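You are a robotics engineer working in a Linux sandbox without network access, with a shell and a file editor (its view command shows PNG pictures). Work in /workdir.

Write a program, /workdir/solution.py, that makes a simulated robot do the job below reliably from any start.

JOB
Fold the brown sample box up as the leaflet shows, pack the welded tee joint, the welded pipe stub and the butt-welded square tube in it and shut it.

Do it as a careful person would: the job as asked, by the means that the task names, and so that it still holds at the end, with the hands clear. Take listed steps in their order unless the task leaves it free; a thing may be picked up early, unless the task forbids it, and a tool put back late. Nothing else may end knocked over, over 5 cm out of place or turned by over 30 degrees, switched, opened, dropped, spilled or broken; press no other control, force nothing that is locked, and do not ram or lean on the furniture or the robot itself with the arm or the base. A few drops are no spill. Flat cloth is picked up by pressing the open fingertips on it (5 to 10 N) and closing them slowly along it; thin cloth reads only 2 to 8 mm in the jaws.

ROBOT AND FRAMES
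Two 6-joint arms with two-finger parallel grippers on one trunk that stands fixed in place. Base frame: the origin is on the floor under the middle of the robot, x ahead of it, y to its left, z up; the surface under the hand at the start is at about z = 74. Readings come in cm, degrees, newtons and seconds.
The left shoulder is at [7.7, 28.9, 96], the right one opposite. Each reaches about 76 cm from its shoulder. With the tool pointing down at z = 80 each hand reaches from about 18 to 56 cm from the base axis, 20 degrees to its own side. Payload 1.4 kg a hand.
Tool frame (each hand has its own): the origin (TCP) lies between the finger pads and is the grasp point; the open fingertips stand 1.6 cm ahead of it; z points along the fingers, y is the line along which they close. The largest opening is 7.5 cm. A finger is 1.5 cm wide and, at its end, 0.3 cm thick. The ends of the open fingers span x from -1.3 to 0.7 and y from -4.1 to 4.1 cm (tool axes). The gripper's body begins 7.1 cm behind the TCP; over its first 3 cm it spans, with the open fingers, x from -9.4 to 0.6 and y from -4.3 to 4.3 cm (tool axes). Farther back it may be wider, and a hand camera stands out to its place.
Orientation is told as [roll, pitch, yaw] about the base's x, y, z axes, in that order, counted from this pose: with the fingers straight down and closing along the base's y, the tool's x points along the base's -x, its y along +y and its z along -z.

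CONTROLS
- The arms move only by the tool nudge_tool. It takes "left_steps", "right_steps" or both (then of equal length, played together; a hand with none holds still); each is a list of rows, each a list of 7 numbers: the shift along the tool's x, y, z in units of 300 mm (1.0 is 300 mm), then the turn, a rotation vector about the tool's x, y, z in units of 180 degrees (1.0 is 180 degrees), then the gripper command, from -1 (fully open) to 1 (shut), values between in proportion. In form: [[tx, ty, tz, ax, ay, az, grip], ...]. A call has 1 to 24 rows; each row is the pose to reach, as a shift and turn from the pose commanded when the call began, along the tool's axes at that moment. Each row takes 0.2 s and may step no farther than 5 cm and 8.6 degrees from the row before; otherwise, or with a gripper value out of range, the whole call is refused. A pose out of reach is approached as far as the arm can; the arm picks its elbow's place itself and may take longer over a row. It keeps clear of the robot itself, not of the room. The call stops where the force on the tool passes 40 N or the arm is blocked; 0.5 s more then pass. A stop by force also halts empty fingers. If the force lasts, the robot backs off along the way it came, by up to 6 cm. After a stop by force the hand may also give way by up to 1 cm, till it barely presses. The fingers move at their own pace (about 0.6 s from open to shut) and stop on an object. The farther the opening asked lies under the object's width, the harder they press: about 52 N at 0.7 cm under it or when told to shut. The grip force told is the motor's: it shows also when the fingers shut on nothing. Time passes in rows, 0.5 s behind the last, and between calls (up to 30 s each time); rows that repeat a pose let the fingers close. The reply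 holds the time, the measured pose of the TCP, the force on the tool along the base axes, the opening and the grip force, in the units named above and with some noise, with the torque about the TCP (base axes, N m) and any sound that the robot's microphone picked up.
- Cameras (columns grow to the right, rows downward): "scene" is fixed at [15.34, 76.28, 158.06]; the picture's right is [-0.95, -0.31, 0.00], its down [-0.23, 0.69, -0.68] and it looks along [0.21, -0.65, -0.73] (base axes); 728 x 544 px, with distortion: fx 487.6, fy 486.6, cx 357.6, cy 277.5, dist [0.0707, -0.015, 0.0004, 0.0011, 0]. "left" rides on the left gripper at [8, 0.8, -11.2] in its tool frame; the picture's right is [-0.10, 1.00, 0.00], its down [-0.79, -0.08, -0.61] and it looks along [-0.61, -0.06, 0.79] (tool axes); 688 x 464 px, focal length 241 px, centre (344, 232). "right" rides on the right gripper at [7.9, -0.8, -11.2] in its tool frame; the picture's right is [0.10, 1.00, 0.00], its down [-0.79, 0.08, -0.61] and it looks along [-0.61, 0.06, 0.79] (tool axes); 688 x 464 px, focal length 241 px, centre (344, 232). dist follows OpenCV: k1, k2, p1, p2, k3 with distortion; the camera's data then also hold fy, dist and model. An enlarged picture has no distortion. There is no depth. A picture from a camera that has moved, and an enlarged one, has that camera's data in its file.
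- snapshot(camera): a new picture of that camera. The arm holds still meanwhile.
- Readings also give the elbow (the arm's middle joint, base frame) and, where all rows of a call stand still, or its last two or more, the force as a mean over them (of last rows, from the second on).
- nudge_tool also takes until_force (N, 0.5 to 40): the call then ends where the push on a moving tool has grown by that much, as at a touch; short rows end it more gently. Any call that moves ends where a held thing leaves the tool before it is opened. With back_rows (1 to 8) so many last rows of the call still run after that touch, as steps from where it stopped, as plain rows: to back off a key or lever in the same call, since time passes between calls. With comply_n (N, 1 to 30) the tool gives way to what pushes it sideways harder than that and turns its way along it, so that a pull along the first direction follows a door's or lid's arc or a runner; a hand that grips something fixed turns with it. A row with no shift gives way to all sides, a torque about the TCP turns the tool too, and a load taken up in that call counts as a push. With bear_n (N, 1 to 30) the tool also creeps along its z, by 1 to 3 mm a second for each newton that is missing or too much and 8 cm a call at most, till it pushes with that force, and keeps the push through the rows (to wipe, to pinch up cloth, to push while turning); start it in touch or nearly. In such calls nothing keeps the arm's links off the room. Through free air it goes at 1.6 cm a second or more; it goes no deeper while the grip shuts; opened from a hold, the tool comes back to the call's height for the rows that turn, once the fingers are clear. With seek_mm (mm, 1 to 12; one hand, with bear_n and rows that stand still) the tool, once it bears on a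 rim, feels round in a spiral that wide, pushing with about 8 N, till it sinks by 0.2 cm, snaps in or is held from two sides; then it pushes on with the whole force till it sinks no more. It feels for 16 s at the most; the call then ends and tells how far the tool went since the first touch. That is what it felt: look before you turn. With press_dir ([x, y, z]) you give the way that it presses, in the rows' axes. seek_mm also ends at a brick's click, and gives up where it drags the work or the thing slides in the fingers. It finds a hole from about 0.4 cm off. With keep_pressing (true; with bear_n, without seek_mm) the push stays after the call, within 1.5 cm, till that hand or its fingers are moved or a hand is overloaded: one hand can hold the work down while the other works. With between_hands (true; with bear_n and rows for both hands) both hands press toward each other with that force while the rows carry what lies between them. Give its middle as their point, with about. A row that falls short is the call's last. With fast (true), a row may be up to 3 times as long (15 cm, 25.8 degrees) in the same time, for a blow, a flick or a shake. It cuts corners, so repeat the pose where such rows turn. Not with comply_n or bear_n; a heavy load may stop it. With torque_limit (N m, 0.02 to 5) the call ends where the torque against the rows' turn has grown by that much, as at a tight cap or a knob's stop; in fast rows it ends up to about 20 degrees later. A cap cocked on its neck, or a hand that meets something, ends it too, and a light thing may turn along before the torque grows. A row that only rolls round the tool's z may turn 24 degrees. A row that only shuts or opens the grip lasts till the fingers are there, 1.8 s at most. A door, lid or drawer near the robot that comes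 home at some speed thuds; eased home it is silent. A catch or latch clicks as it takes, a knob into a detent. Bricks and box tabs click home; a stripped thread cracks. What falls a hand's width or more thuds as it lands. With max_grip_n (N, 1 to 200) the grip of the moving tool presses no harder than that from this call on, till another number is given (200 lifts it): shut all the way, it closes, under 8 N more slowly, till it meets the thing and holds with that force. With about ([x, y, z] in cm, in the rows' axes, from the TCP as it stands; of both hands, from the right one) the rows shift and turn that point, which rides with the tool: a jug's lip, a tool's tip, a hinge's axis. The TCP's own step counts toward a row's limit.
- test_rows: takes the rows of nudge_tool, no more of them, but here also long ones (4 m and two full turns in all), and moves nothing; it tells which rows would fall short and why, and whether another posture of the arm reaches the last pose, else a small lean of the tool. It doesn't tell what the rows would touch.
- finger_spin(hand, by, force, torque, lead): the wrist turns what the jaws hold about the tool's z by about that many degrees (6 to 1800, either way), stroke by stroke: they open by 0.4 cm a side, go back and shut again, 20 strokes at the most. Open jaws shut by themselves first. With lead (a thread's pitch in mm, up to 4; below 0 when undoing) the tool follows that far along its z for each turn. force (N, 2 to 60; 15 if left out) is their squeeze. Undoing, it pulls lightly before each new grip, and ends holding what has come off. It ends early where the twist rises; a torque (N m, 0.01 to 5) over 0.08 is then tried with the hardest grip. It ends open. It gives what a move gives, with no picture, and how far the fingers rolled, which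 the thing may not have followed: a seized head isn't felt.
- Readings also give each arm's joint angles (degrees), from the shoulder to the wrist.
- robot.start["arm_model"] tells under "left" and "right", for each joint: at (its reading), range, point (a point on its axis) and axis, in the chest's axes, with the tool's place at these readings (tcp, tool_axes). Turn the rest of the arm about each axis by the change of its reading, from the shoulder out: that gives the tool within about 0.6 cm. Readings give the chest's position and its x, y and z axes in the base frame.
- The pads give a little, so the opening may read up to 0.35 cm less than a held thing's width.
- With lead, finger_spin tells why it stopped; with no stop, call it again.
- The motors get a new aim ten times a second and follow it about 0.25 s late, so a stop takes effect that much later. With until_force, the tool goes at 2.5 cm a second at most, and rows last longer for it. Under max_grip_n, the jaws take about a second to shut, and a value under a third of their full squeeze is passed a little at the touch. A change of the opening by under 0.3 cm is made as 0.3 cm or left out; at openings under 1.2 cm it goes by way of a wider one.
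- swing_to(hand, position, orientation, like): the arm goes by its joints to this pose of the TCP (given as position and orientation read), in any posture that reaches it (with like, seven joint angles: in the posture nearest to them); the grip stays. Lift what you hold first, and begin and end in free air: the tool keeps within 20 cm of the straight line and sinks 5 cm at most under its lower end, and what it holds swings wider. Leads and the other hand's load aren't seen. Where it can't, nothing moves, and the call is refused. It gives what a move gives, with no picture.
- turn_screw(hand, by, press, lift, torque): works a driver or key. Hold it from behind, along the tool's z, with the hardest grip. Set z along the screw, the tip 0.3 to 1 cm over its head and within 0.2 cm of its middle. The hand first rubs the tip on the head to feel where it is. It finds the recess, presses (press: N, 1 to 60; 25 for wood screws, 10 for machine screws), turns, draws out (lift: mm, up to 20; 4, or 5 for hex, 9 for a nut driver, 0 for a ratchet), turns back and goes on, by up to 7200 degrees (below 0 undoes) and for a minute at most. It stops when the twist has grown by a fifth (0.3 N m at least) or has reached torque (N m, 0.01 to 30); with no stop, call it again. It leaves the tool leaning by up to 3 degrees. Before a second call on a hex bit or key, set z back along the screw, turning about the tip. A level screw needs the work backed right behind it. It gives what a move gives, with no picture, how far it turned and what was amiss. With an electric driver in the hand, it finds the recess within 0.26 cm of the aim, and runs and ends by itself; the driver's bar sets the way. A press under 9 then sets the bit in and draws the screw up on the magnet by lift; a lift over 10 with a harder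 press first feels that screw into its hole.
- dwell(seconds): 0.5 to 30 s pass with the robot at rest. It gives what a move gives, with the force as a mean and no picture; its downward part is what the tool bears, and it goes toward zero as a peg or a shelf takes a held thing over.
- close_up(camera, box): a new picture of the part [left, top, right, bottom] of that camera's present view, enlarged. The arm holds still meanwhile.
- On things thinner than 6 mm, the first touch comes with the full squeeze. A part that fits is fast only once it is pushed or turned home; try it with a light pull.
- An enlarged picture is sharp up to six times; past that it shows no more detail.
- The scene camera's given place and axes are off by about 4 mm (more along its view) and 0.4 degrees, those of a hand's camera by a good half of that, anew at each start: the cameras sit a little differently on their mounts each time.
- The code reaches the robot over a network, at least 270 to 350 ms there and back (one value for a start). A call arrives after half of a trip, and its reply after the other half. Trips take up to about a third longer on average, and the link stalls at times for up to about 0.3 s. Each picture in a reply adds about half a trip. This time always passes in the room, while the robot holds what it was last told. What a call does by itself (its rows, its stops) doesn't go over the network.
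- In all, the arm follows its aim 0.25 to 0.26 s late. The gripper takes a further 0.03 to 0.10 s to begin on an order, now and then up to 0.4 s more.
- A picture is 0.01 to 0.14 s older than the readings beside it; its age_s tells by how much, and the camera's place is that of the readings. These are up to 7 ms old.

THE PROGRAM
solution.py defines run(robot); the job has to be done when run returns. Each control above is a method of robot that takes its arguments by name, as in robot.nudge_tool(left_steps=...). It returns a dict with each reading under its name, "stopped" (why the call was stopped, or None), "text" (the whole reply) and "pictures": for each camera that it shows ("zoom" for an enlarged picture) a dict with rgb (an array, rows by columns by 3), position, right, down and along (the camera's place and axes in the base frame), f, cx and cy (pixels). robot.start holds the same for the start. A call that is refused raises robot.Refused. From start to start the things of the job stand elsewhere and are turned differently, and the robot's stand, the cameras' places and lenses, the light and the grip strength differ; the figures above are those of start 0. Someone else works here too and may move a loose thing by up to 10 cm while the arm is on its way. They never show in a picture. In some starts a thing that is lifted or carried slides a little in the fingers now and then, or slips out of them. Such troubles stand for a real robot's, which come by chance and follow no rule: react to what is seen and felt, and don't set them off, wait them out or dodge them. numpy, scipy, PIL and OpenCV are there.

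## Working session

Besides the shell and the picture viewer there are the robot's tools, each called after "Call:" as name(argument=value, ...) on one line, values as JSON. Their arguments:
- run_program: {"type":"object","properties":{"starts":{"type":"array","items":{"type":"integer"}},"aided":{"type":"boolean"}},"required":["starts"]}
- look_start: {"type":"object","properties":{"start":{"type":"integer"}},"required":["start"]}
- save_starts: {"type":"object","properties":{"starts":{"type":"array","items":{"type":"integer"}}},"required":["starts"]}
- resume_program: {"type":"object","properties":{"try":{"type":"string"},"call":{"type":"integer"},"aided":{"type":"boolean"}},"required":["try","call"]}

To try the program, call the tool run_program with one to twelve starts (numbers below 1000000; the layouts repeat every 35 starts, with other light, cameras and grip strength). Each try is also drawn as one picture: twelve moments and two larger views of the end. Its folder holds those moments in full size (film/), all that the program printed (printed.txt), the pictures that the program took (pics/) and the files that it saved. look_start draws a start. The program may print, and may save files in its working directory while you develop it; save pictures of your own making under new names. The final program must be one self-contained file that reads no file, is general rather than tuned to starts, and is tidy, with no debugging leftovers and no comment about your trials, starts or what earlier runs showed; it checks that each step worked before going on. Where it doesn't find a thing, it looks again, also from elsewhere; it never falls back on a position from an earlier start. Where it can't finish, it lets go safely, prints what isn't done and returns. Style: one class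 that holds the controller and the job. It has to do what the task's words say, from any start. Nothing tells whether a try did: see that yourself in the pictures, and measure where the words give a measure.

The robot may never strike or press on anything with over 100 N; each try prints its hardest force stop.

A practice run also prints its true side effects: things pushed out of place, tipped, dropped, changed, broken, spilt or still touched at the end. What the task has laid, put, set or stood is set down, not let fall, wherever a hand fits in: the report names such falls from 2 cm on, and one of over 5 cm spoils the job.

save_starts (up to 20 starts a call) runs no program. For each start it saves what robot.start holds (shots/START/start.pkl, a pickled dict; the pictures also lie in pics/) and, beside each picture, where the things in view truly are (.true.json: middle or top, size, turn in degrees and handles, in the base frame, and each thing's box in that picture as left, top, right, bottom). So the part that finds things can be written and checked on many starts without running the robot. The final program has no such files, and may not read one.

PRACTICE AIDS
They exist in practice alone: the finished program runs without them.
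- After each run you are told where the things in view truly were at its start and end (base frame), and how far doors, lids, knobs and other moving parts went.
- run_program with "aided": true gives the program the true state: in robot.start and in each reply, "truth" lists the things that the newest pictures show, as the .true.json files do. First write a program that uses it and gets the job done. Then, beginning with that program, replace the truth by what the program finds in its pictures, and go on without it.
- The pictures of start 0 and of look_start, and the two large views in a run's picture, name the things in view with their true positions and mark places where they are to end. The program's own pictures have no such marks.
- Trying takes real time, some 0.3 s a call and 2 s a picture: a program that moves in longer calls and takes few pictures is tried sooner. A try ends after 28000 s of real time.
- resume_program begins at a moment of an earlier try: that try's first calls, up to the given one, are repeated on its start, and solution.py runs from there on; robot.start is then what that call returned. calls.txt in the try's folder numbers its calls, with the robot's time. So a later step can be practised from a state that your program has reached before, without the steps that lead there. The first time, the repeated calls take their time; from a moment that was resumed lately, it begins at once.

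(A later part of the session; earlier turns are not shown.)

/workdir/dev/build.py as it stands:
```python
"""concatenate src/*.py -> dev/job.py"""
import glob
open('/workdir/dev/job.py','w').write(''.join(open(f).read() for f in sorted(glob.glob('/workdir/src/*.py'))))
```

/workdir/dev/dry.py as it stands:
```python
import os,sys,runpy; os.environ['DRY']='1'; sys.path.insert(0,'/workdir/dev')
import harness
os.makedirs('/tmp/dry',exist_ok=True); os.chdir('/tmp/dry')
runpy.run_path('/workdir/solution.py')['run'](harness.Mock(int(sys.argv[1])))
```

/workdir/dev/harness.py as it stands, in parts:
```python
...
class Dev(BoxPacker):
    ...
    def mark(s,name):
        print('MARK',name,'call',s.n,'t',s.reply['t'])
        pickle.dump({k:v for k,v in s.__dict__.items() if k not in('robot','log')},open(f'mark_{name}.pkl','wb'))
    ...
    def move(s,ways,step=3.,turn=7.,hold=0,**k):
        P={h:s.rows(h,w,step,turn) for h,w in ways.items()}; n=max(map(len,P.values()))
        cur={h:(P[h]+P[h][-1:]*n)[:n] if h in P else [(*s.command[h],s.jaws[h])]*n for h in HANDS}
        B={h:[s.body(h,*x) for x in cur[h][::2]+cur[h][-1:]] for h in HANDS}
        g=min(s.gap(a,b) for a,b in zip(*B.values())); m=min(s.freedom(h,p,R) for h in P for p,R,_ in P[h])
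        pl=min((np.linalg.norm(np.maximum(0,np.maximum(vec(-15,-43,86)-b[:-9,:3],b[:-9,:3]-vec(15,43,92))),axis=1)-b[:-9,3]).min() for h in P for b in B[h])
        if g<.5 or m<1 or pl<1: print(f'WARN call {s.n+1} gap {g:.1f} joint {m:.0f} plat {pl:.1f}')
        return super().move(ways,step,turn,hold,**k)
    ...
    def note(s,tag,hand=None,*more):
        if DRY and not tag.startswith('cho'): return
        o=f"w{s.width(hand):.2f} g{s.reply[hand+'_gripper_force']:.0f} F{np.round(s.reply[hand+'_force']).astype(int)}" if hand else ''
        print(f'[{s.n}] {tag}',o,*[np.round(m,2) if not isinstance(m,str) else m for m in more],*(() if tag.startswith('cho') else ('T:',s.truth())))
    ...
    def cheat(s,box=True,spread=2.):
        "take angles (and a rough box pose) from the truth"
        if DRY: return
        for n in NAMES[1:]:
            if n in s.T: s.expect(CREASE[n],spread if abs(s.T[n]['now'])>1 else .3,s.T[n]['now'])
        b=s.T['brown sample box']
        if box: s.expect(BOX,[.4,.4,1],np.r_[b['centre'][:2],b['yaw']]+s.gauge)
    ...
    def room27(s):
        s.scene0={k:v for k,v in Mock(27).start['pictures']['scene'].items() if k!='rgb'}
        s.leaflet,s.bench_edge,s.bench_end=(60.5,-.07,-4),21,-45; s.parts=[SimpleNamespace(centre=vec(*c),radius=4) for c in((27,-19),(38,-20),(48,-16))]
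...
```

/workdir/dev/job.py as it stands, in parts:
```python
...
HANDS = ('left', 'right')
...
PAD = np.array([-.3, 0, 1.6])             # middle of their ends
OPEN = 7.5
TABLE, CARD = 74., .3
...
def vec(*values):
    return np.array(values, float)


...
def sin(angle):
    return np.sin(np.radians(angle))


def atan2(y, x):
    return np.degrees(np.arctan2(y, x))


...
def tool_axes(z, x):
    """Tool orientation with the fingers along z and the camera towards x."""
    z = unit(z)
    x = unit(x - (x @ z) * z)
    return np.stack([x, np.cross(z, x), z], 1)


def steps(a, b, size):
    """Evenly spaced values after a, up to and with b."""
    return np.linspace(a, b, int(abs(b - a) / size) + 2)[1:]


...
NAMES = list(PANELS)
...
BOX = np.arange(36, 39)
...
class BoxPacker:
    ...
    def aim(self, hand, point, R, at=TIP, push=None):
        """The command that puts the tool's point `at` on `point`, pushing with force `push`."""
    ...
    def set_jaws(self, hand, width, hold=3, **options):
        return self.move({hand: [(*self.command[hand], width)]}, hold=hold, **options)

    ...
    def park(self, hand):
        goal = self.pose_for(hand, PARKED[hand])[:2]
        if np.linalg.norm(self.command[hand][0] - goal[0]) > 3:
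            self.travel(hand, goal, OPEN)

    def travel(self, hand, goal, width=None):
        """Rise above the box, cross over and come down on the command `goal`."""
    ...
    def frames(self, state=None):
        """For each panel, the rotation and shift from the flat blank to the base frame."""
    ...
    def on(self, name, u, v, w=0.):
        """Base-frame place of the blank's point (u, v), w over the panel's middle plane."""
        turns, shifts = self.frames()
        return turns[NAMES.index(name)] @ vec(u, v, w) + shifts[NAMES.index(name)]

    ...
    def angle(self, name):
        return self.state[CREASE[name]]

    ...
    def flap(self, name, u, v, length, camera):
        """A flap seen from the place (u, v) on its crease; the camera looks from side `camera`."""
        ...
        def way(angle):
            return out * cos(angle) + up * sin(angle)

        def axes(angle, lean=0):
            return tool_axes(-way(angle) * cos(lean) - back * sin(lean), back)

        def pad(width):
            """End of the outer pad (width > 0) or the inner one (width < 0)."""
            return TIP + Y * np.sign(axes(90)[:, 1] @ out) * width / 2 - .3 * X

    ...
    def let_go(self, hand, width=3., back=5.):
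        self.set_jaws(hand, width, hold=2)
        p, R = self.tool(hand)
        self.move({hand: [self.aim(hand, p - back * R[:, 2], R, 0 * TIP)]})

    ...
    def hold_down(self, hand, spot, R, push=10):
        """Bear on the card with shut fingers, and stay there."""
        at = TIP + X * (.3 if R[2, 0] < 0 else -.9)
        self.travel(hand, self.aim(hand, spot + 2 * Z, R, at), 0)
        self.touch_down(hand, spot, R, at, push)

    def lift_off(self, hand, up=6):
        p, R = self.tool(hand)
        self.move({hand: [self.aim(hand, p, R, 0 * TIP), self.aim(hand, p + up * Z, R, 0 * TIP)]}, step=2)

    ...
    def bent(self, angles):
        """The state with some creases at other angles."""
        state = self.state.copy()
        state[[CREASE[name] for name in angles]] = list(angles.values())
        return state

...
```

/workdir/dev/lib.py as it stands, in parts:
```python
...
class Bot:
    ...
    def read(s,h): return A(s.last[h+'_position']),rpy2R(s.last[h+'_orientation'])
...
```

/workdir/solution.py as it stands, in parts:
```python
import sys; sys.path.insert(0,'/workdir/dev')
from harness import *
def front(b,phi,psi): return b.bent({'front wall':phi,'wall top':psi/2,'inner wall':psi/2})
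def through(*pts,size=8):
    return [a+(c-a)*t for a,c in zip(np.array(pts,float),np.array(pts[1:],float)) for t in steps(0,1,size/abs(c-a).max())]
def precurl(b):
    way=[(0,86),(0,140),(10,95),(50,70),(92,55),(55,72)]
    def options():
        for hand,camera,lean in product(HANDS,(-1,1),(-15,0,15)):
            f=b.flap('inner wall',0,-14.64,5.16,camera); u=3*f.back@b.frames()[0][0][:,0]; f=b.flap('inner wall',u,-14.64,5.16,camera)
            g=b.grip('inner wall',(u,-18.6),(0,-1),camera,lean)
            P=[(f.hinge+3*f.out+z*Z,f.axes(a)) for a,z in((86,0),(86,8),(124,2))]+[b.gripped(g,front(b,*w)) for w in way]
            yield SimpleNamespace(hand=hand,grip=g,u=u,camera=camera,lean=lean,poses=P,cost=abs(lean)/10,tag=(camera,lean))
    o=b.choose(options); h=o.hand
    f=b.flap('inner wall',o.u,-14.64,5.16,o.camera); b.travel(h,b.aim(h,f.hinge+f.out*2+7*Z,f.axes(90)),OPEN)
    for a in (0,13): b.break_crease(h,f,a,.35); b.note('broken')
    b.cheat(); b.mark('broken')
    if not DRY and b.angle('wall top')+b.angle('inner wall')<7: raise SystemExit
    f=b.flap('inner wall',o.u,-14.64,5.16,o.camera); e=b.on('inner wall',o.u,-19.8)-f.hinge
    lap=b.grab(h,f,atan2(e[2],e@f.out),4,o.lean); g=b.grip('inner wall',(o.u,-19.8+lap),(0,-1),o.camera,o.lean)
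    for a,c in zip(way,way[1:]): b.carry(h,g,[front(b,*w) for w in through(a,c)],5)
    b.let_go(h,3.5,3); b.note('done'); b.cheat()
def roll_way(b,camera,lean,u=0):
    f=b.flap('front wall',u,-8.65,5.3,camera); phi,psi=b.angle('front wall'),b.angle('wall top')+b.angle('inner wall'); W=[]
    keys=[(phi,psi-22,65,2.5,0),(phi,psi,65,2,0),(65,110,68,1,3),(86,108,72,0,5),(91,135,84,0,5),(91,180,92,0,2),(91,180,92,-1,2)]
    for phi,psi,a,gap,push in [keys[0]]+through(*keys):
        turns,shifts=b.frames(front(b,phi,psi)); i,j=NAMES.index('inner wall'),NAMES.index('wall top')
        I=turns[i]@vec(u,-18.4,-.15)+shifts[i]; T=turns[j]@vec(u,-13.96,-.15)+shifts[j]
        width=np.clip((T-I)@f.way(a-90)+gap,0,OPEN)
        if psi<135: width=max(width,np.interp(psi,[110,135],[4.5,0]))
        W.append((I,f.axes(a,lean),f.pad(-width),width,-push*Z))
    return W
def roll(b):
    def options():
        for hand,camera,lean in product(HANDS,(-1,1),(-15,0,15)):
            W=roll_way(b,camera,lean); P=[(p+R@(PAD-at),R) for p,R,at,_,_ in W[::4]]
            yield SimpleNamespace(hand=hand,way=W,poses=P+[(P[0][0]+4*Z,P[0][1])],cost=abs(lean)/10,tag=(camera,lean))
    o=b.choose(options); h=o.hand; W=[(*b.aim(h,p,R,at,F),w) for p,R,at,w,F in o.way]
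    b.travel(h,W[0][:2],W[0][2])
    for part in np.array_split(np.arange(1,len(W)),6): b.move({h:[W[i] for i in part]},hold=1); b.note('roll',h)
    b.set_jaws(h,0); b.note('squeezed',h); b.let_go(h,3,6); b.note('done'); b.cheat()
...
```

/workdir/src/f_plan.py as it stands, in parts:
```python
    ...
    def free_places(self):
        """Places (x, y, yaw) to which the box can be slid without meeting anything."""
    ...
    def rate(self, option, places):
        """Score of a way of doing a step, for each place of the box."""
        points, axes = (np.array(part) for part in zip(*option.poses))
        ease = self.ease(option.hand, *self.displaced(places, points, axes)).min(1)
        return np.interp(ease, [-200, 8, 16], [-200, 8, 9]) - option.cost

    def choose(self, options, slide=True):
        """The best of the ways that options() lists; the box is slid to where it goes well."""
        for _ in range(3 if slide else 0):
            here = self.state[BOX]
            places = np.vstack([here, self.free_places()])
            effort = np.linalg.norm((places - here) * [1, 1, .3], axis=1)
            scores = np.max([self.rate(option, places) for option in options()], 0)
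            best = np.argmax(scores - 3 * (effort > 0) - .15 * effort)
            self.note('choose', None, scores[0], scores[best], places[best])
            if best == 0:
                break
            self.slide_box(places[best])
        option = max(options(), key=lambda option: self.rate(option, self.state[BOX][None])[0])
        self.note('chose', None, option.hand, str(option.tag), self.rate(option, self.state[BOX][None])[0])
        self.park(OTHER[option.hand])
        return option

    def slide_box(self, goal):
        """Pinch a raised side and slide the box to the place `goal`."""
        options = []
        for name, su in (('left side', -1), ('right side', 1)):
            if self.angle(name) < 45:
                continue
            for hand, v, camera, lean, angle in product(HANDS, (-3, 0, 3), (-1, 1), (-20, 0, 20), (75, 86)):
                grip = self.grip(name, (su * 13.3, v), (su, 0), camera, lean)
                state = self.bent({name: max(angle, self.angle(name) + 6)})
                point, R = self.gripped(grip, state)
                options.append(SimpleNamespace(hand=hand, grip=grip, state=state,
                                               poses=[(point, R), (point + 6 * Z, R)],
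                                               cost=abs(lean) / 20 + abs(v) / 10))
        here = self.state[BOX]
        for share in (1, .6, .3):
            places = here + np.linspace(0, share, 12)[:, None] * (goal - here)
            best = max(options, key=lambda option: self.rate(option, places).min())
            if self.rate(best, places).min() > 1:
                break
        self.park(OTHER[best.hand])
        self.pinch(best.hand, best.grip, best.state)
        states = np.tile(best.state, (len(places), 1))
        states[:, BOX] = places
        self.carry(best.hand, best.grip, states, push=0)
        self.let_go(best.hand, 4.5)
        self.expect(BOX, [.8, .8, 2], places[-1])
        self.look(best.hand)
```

Call:
resume_program(try="039_start27", call=116, aided=true)

```text
start 27: the program ran to its end; ended at 385 s after 28 calls; force stops 0; side effects: none; picture: runs/043_start27/film.png
truly, at the start (base frame, cm): brown sample box middle [42.6, 14.8, 74.1], turned 8.0 degrees; welded tee joint middle [27.0, -19.1, 75.3], turned 24.0 degrees; brown sample box inside top [42.5, 15.0, 74.3], turned 8.0 degrees; welded pipe stub middle [38.2, -19.8, 75.3], turned 172.0 degrees; butt-welded square tube middle [48.7, -13.4, 75.2], turned 116.0 degrees; brown sample box inner wall middle [44.8, -2.3, 74.1], turned to -0.0 degrees (shut 90.0, open 0.0); brown sample box left front ear middle [31.4, 2.0, 74.1], turned to -0.0 degrees (shut 90.0, open 0.0); brown sample box wall top middle [44.4, 0.7, 74.1], turned to -0.0 degrees (shut 90.0, open 0.0); brown sample box left side middle [29.9, 13.2, 74.1], turned to 0.0 degrees (shut 90.0, open 0.0); brown sample box front wall middle [44.1, 3.6, 74.1], turned to -0.0 degrees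 (shut 90.0, open 0.0); brown sample box left back ear middle [28.4, 24.3, 74.1], turned to 0.0 degrees (shut 90.0, open 0.0); brown sample box back wall middle [41.1, 26.1, 74.1], turned to -0.0 degrees (shut 90.0, open 0.0); brown sample box right front ear middle [56.7, 5.4, 74.1], turned to -0.0 degrees (shut 90.0, open 0.0); brown sample box left lid wing middle [27.9, 35.6, 74.1], turned to 0.0 degrees (shut 90.0, open 0.0); brown sample box right side middle [55.3, 16.5, 74.1], turned to 0.0 degrees (shut 90.0, open 0.0); brown sample box lid middle [39.6, 36.8, 74.1], turned to 0.0 degrees (shut 90.0, open 0.0)
truly, at the end (base frame, cm): brown sample box middle [35.9, 13.0, 74.1], turned -10.0 degrees; welded tee joint middle [27.0, -19.1, 75.3], turned 24.0 degrees; brown sample box inside top [35.9, 13.1, 74.3], turned -10.0 degrees; welded pipe stub middle [38.2, -19.8, 75.3], turned 172.0 degrees; butt-welded square tube middle [47.8, -16.8, 75.2], turned 145.0 degrees; brown sample box left front ear middle [25.5, 5.7, 77.8], turned to 76.6 degrees (shut 90.0, open 0.0); brown sample box inner wall middle [33.2, -2.4, 76.6], turned to 67.1 degrees (shut 90.0, open 0.0); brown sample box front wall middle [33.9, 1.8, 74.2], turned to 0.2 degrees (shut 90.0, open 0.0); brown sample box wall top middle [33.4, -1.1, 74.2], turned to 2.0 degrees (shut 90.0, open 0.0); brown sample box right front ear middle [42.2, 2.4, 77.4], turned to 70.7 degrees (shut 90.0, open 0.0); brown sample box left side middle [24.7, 15.0, 76.5], turned to 61.3 degrees (shut 90.0, open 0.0); brown sample box right side middle [46.5, 11.1, 76.7], turned to 76.7 degrees (shut 90.0, open 0.0); brown sample box left back ear middle [28.7, 23.4, 77.8], turned to 75.6 degrees (shut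 90.0, open 0.0); brown sample box right back ear middle [45.3, 20.3, 77.4], turned to 79.7 degrees (shut 90.0, open 0.0); brown sample box back wall middle [37.9, 24.1, 74.2], turned to 0.0 degrees (shut 90.0, open 0.0); brown sample box lid middle [39.8, 34.8, 74.2], turned to -0.0 degrees (shut 90.0, open 0.0)
truly, parts that move: brown sample box inner wall turns from 90 (shut) to 0 (open) degrees: -0 at the start, -0 to 129.1 on the way, 67.1 at the end; brown sample box left front ear turns from 90 (shut) to 0 (open) degrees: -0 at the start, -0 to 76.9 on the way, 76.6 at the end; brown sample box wall top turns from 90 (shut) to 0 (open) degrees: -0 at the start, -0 to 12.9 on the way, 2 at the end; brown sample box left side turns from 90 (shut) to 0 (open) degrees: 0 at the start, 0 to 61.4 on the way, 61.3 at the end; brown sample box front wall turns from 90 (shut) to 0 (open) degrees: -0 at the start, -0.2 to 6.6 on the way, 0.2 at the end; brown sample box left back ear turns from 90 (shut) to 0 (open) degrees: 0 at the start, 0 to 75.9 on the way, 75.6 at the end; brown sample box back wall turns from 90 (shut) to 0 (open) degrees: -0 at the start, -0 to 3.8 on the way, 0 at the end; brown sample box right front ear turns from 90 (shut) to 0 (open) degrees: -0 at the start, -0 to 78.9 on the way, 70.7 at the end
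[116] choose  6.97 6.97 [34.64  7.46 -9.  ]
[116] chose  left (1, 0) 6.97
[124] closed w5.57 g14 F[ 0 -5 22] [-0.5  -4.87 -0.05] T: LS=61 LFE=77 LBE=76 RS=77 RFE=79 RBE=80 |35.1,7.0,-9
[125] rolled w5.21 g13 F[-1 -5 16] T: WT=13 IW=27 LS=61 LFE=77 LBE=76 RS=77 RFE=73 RBE=80 |35.2,7.1,-10
[126] broken  T: IW=8 LS=61 LFE=77 LBE=76 RS=77 RFE=71 RBE=80 |35.3,7.4,-10
[132] closed w5.19 g14 F[ 0 -4 22] [-0.48 -4.49 -0.02] T: IW=8 LS=61 LFE=77 LBE=76 RS=77 RFE=71 RBE=80 |35.3,7.4,-10
[133] rolled w4.75 g8 F[ 0 -5 16] T: WT=8 IW=38 LS=61 LFE=77 LBE=76 RS=77 RFE=70 RBE=80 |35.3,7.5,-10
[134] broken  T: IW=15 LS=61 LFE=77 LBE=76 RS=77 RFE=69 RBE=80 |35.3,7.7,-10
MARK broken call 134 t 360.8
[136] landed w5.72 g0 F[ 3 -4  5] [-0.22 -0.58  0.43] T: IW=15 LS=61 LFE=77 LBE=76 RS=77 RFE=69 RBE=80 |35.3,7.7,-10
[137] grabbed w0.34 g14 F[ 2 -3  4] 1.29 T: WT=13 IW=67 LS=61 LFE=77 LBE=76 RS=77 RFE=69 RBE=80 |35.6,7.9,-11
[138] carried w0.29 g10 F[ 0 -1  5] T: WT=10 IW=129 LS=61 LFE=77 LBE=76 RS=77 RFE=71 RBE=80 |35.6,8.2,-11
[139] carried w0.29 g10 F[-5  4  3] T: WT=6 IW=98 LS=61 LFE=77 LBE=76 RS=77 RFE=71 RBE=80 |35.5,9.0,-10
[140] carried w0.29 g10 F[ 4 -2 -2] T: FW=5 WT=6 IW=100 BW=3 LS=61 LFE=77 LBE=76 RS=77 RFE=71 RBE=80 |35.7,11.7,-10 tilt 4 z74.9
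[141] carried w0.29 g10 F[0 0 0] T: FW=7 WT=8 IW=120 BW=4 L=2 LS=61 LFE=77 LBE=76 RS=77 RFE=71 RBE=80 |36.4,15.2,-9 tilt 6 z75.2
[142] carried w0.29 g10 F[-5  4  1] T: FW=6 WT=7 IW=104 BW=3 L=2 LS=61 LFE=77 LBE=76 RS=77 RFE=71 RBE=80 |35.9,12.4,-10 tilt 5 z75.0
[144] done  T: WT=2 IW=67 LS=61 LFE=77 LBE=76 RS=77 RFE=71 RBE=80 |35.9,13.0,-10
MARK curled call 144 t 385.1
```

```bash
cd /workdir
python3 - <<'E'
s=open('src/f_plan.py').read()
a=s.index("    def choose"); e=s.index("    def slide_box")
s=s[:a]+'''    def choose(self, *roles, slide=True):
        """For each role, the best of the ways it lists; the box is slid to where all go well."""
        for _ in range(3 if slide else 0):
            here = self.state[BOX]
            places = np.vstack([here, self.free_places()])
            effort = np.linalg.norm((places - here) * [1, 1, .3], axis=1)
            scores = np.min([np.max([self.rate(option, places) for option in role()], 0)
                             for role in roles], 0)
            best = np.argmax(scores - 3 * (effort > 0) - .15 * effort)
            self.note('choose', None, scores[0], scores[best], places[best])
            if best == 0:
                break
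            self.slide_box(places[best])
        chosen = [max(role(), key=lambda option: self.rate(option, self.state[BOX][None])[0])
                  for role in roles]
        for option in chosen: self.note('chose', None, option.hand, str(option.tag), self.rate(option, self.state[BOX][None])[0])
        for hand in set(HANDS) - {chosen[0].hand}:
            self.park(hand)
        return chosen

'''+s[e:]
open('src/f_plan.py','w').write(s)
open('solution.py','w').write('''import sys; sys.path.insert(0,'/workdir/dev')
from harness import *
def front(b,phi,psi):
    top=np.interp(psi,[135,180],[5,90]); return b.bent({'front wall':phi,'wall top':top,'inner wall':psi-top})
def through(*pts,size=8):
    return [a+(c-a)*t for a,c in zip(np.array(pts,float),np.array(pts[1:],float)) for t in steps(0,1,size/abs(c-a).max())]
def roll_way(b,camera,lean,u=0):
    f=b.flap('front wall',u,-8.65,5.3,camera); psi0=b.angle('wall top')+b.angle('inner wall')
    def outer(phi,r,a,w,radial,lift): return (f.hinge+r*f.way(phi)+.15*f.way(phi-90),f.axes(a,lean),f.pad(w),w,-radial*f.way(phi)+lift*f.way(phi+90))
    def corner(phi,lap,a,w,radial,lift):
        p,R,at,w,F=outer(phi,6.1,a,w,radial,lift); return p+lap*R[:,2],R,at,w,F
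    lift=[outer(2,7,55,OPEN,0,-2),outer(2,6.1,55,OPEN,5,-1)]+[outer(p,6.1,55,OPEN,5,min(3,p/3)) for p in steps(2,42,6)]
    under=[outer(25,7.5,50,OPEN,0,0),corner(20,1.7,50,OPEN,-1,-1)]
    up=[corner(p,1.7,50,OPEN,np.interp(p,[20,45],[3,0]),3) for p in steps(20,50,8)]+[outer(p,4.3,a,OPEN,0,3.5) for p,a in through((50,50),(87,40))]
    over=[]
    for phi,psi,gap,down in through((87,psi0,2,0),(87,psi0+12,0,1),(89,100,0,5),(91,135,0,5),(91,180,0,2)):
        turns,shifts=b.frames(front(b,phi,psi)); i=NAMES.index('inner wall')
        I=turns[i]@vec(u,-18.4,-.15)+shifts[i]; O=outer(phi,min(4.3,I[2]-TABLE),0,0,0,0)[0]
        d=I-O; a=max(40,90-atan2(d[2],-d@f.out)); w=np.linalg.norm(d)+gap
        over.append((O,f.axes(a,lean),f.pad(w),w,-f.out*np.interp(psi,[100,150],[3.5,0])-down*Z))
    return lift,under,up,over
def roll(b):
    def worker():
        for camera,lean in product((-1,1),(-15,0,15)):
            W=roll_way(b,camera,lean); A=sum(W,[]); P=[(p+R@(PAD-at),R) for p,R,at,_,_ in A[::4]+A[-1:]]
            yield SimpleNamespace(hand='right',way=W,poses=P+[(p+7*Z,R) for p,R in (P[0],P[-1])],cost=abs(lean)/10,tag=(camera,lean))
    def holder():
        Q=b.frames()[0][0]
        for camera,lean,tilt in product((-1,1),(-15,0,15),(20,30)):
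            R=tool_axes(Q@vec(sin(lean),-sin(tilt),-1),camera*Q@X); p=b.on('base',2*camera,2.5,.15)
            yield SimpleNamespace(hand='left',spot=p,R=R,poses=[(p,R),(p+8*Z,R)],cost=abs(lean)/10+(30-tilt)/10,tag=(camera,lean,tilt))
    k,o=b.choose(holder,worker); b.hold_down('left',k.spot,k.R,16); h='right'
    W=[[(*b.aim(h,p,R,at,F),w) for p,R,at,w,F in part] for part in o.way]
    p,R,at,w,_=o.way[0][0]; b.travel(h,b.aim(h,p-7*R[:,2],R,at),w); b.move({h:W[0][:1]},step=1); b.mark('ready')
    for part in W[:3]: b.move({h:part},step=1.5,hold=1); b.note('lift',h)
    for part in np.array_split(np.arange(len(W[3])),5): b.move({h:[W[3][i] for i in part]},hold=1); b.note('roll',h)
    b.set_jaws(h,0); b.note('squeezed',h); b.let_go(h,3,6); b.note('done'); b.cheat(); b.lift_off('left')
def run(robot):
    b=Dev(robot,('043_start27','curled')); b.room27()
    roll(b); b.mark('front')
''')
E
python3 dev/dry.py 27
```

```text
[144] choose  6.93 6.93 [ 35.44  13.36 -10.  ]
[144] chose  left (-1, 0, 30) 9.0
[144] chose  right (1, 15) 6.93
WARN call 148 gap 17.3 joint 8 plat 0.4
WARN call 149 gap 14.1 joint 38 plat 0.6
MARK ready call 149 t 385.1
MARK front call 161 t 385.1
```

```bash
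cd /workdir; ls; ls src dev; wc -l src/* dev/*.py; cat solution.py
```

```text
dev
pics
runs
shots
solution.py
src
start0
summ.py
dev:
__pycache__
build.py
cam.py
dry.py
geom.py
gview.py
harness.py
job.py
kin.py
lib.py
ov.py
poses.pkl
prim.py
see.py
top.py

src:
a_head.py
b_arm.py
c_see.py
d_find.py
e_fold.py
f_plan.py
   147 src/a_head.py
   206 src/b_arm.py
   284 src/c_see.py
    73 src/d_find.py
   143 src/e_fold.py
    82 src/f_plan.py
     3 dev/build.py
    13 dev/cam.py
     4 dev/dry.py
    31 dev/geom.py
    11 dev/gview.py
    93 dev/harness.py
   935 dev/job.py
    29 dev/kin.py
   195 dev/lib.py
    10 dev/ov.py
    87 dev/prim.py
   141 dev/see.py
    11 dev/top.py
  2498 total
import sys; sys.path.insert(0,'/workdir/dev')
from harness import *
def front(b,phi,psi):
    top=np.interp(psi,[135,180],[5,90]); return b.bent({'front wall':phi,'wall top':top,'inner wall':psi-top})
def through(*pts,size=8):
    return [a+(c-a)*t for a,c in zip(np.array(pts,float),np.array(pts[1:],float)) for t in steps(0,1,size/abs(c-a).max())]
def roll_way(b,camera,lean,u=0):
    f=b.flap('front wall',u,-8.65,5.3,camera); psi0=b.angle('wall top')+b.angle('inner wall')
    def outer(phi,r,a,w,radial,lift): return (f.hinge+r*f.way(phi)+.15*f.way(phi-90),f.axes(a,lean),f.pad(w),w,-radial*f.way(phi)+lift*f.way(phi+90))
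    def corner(phi,lap,a,w,radial,lift):
        p,R,at,w,F=outer(phi,6.1,a,w,radial,lift); return p+lap*R[:,2],R,at,w,F
    lift=[outer(2,7,55,OPEN,0,-2),outer(2,6.1,55,OPEN,5,-1)]+[outer(p,6.1,55,OPEN,5,min(3,p/3)) for p in steps(2,42,6)]
    under=[outer(25,7.5,50,OPEN,0,0),corner(20,1.7,50,OPEN,-1,-1)]
    up=[corner(p,1.7,50,OPEN,np.interp(p,[20,45],[3,0]),3) for p in steps(20,50,8)]+[outer(p,4.3,a,OPEN,0,3.5) for p,a in through((50,50),(87,40))]
    over=[]
    for phi,psi,gap,down in through((87,psi0,2,0),(87,psi0+12,0,1),(89,100,0,5),(91,135,0,5),(91,180,0,2)):
        turns,shifts=b.frames(front(b,phi,psi)); i=NAMES.index('inner wall')
        I=turns[i]@vec(u,-18.4,-.15)+shifts[i]; O=outer(phi,min(4.3,I[2]-TABLE),0,0,0,0)[0]
        d=I-O; a=max(40,90-atan2(d[2],-d@f.out)); w=np.linalg.norm(d)+gap
        over.append((O,f.axes(a,lean),f.pad(w),w,-f.out*np.interp(psi,[100,150],[3.5,0])-down*Z))
    return lift,under,up,over
def roll(b):
    def worker():
        for camera,lean in product((-1,1),(-15,0,15)):
            W=roll_way(b,camera,lean); A=sum(W,[]); P=[(p+R@(PAD-at),R) for p,R,at,_,_ in A[::4]+A[-1:]]
            yield SimpleNamespace(hand='right',way=W,poses=P+[(p+7*Z,R) for p,R in (P[0],P[-1])],cost=abs(lean)/10,tag=(camera,lean))
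    def holder():
        Q=b.frames()[0][0]
        for camera,lean,tilt in product((-1,1),(-15,0,15),(20,30)):
            R=tool_axes(Q@vec(sin(lean),-sin(tilt),-1),camera*Q@X); p=b.on('base',2*camera,2.5,.15)
            yield SimpleNamespace(hand='left',spot=p,R=R,poses=[(p,R),(p+8*Z,R)],cost=abs(lean)/10+(30-tilt)/10,tag=(camera,lean,tilt))
    k,o=b.choose(holder,worker); b.hold_down('left',k.spot,k.R,16); h='right'
    W=[[(*b.aim(h,p,R,at,F),w) for p,R,at,w,F in part] for part in o.way]
    p,R,at,w,_=o.way[0][0]; b.travel(h,b.aim(h,p-7*R[:,2],R,at),w); b.move({h:W[0][:1]},step=1); b.mark('ready')
    for part in W[:3]: b.move({h:part},step=1.5,hold=1); b.note('lift',h)
    for part in np.array_split(np.arange(len(W[3])),5): b.move({h:[W[3][i] for i in part]},hold=1); b.note('roll',h)
    b.set_jaws(h,0); b.note('squeezed',h); b.let_go(h,3,6); b.note('done'); b.cheat(); b.lift_off('left')
def run(robot):
    b=Dev(robot,('043_start27','curled')); b.room27()
    roll(b); b.mark('front')
```

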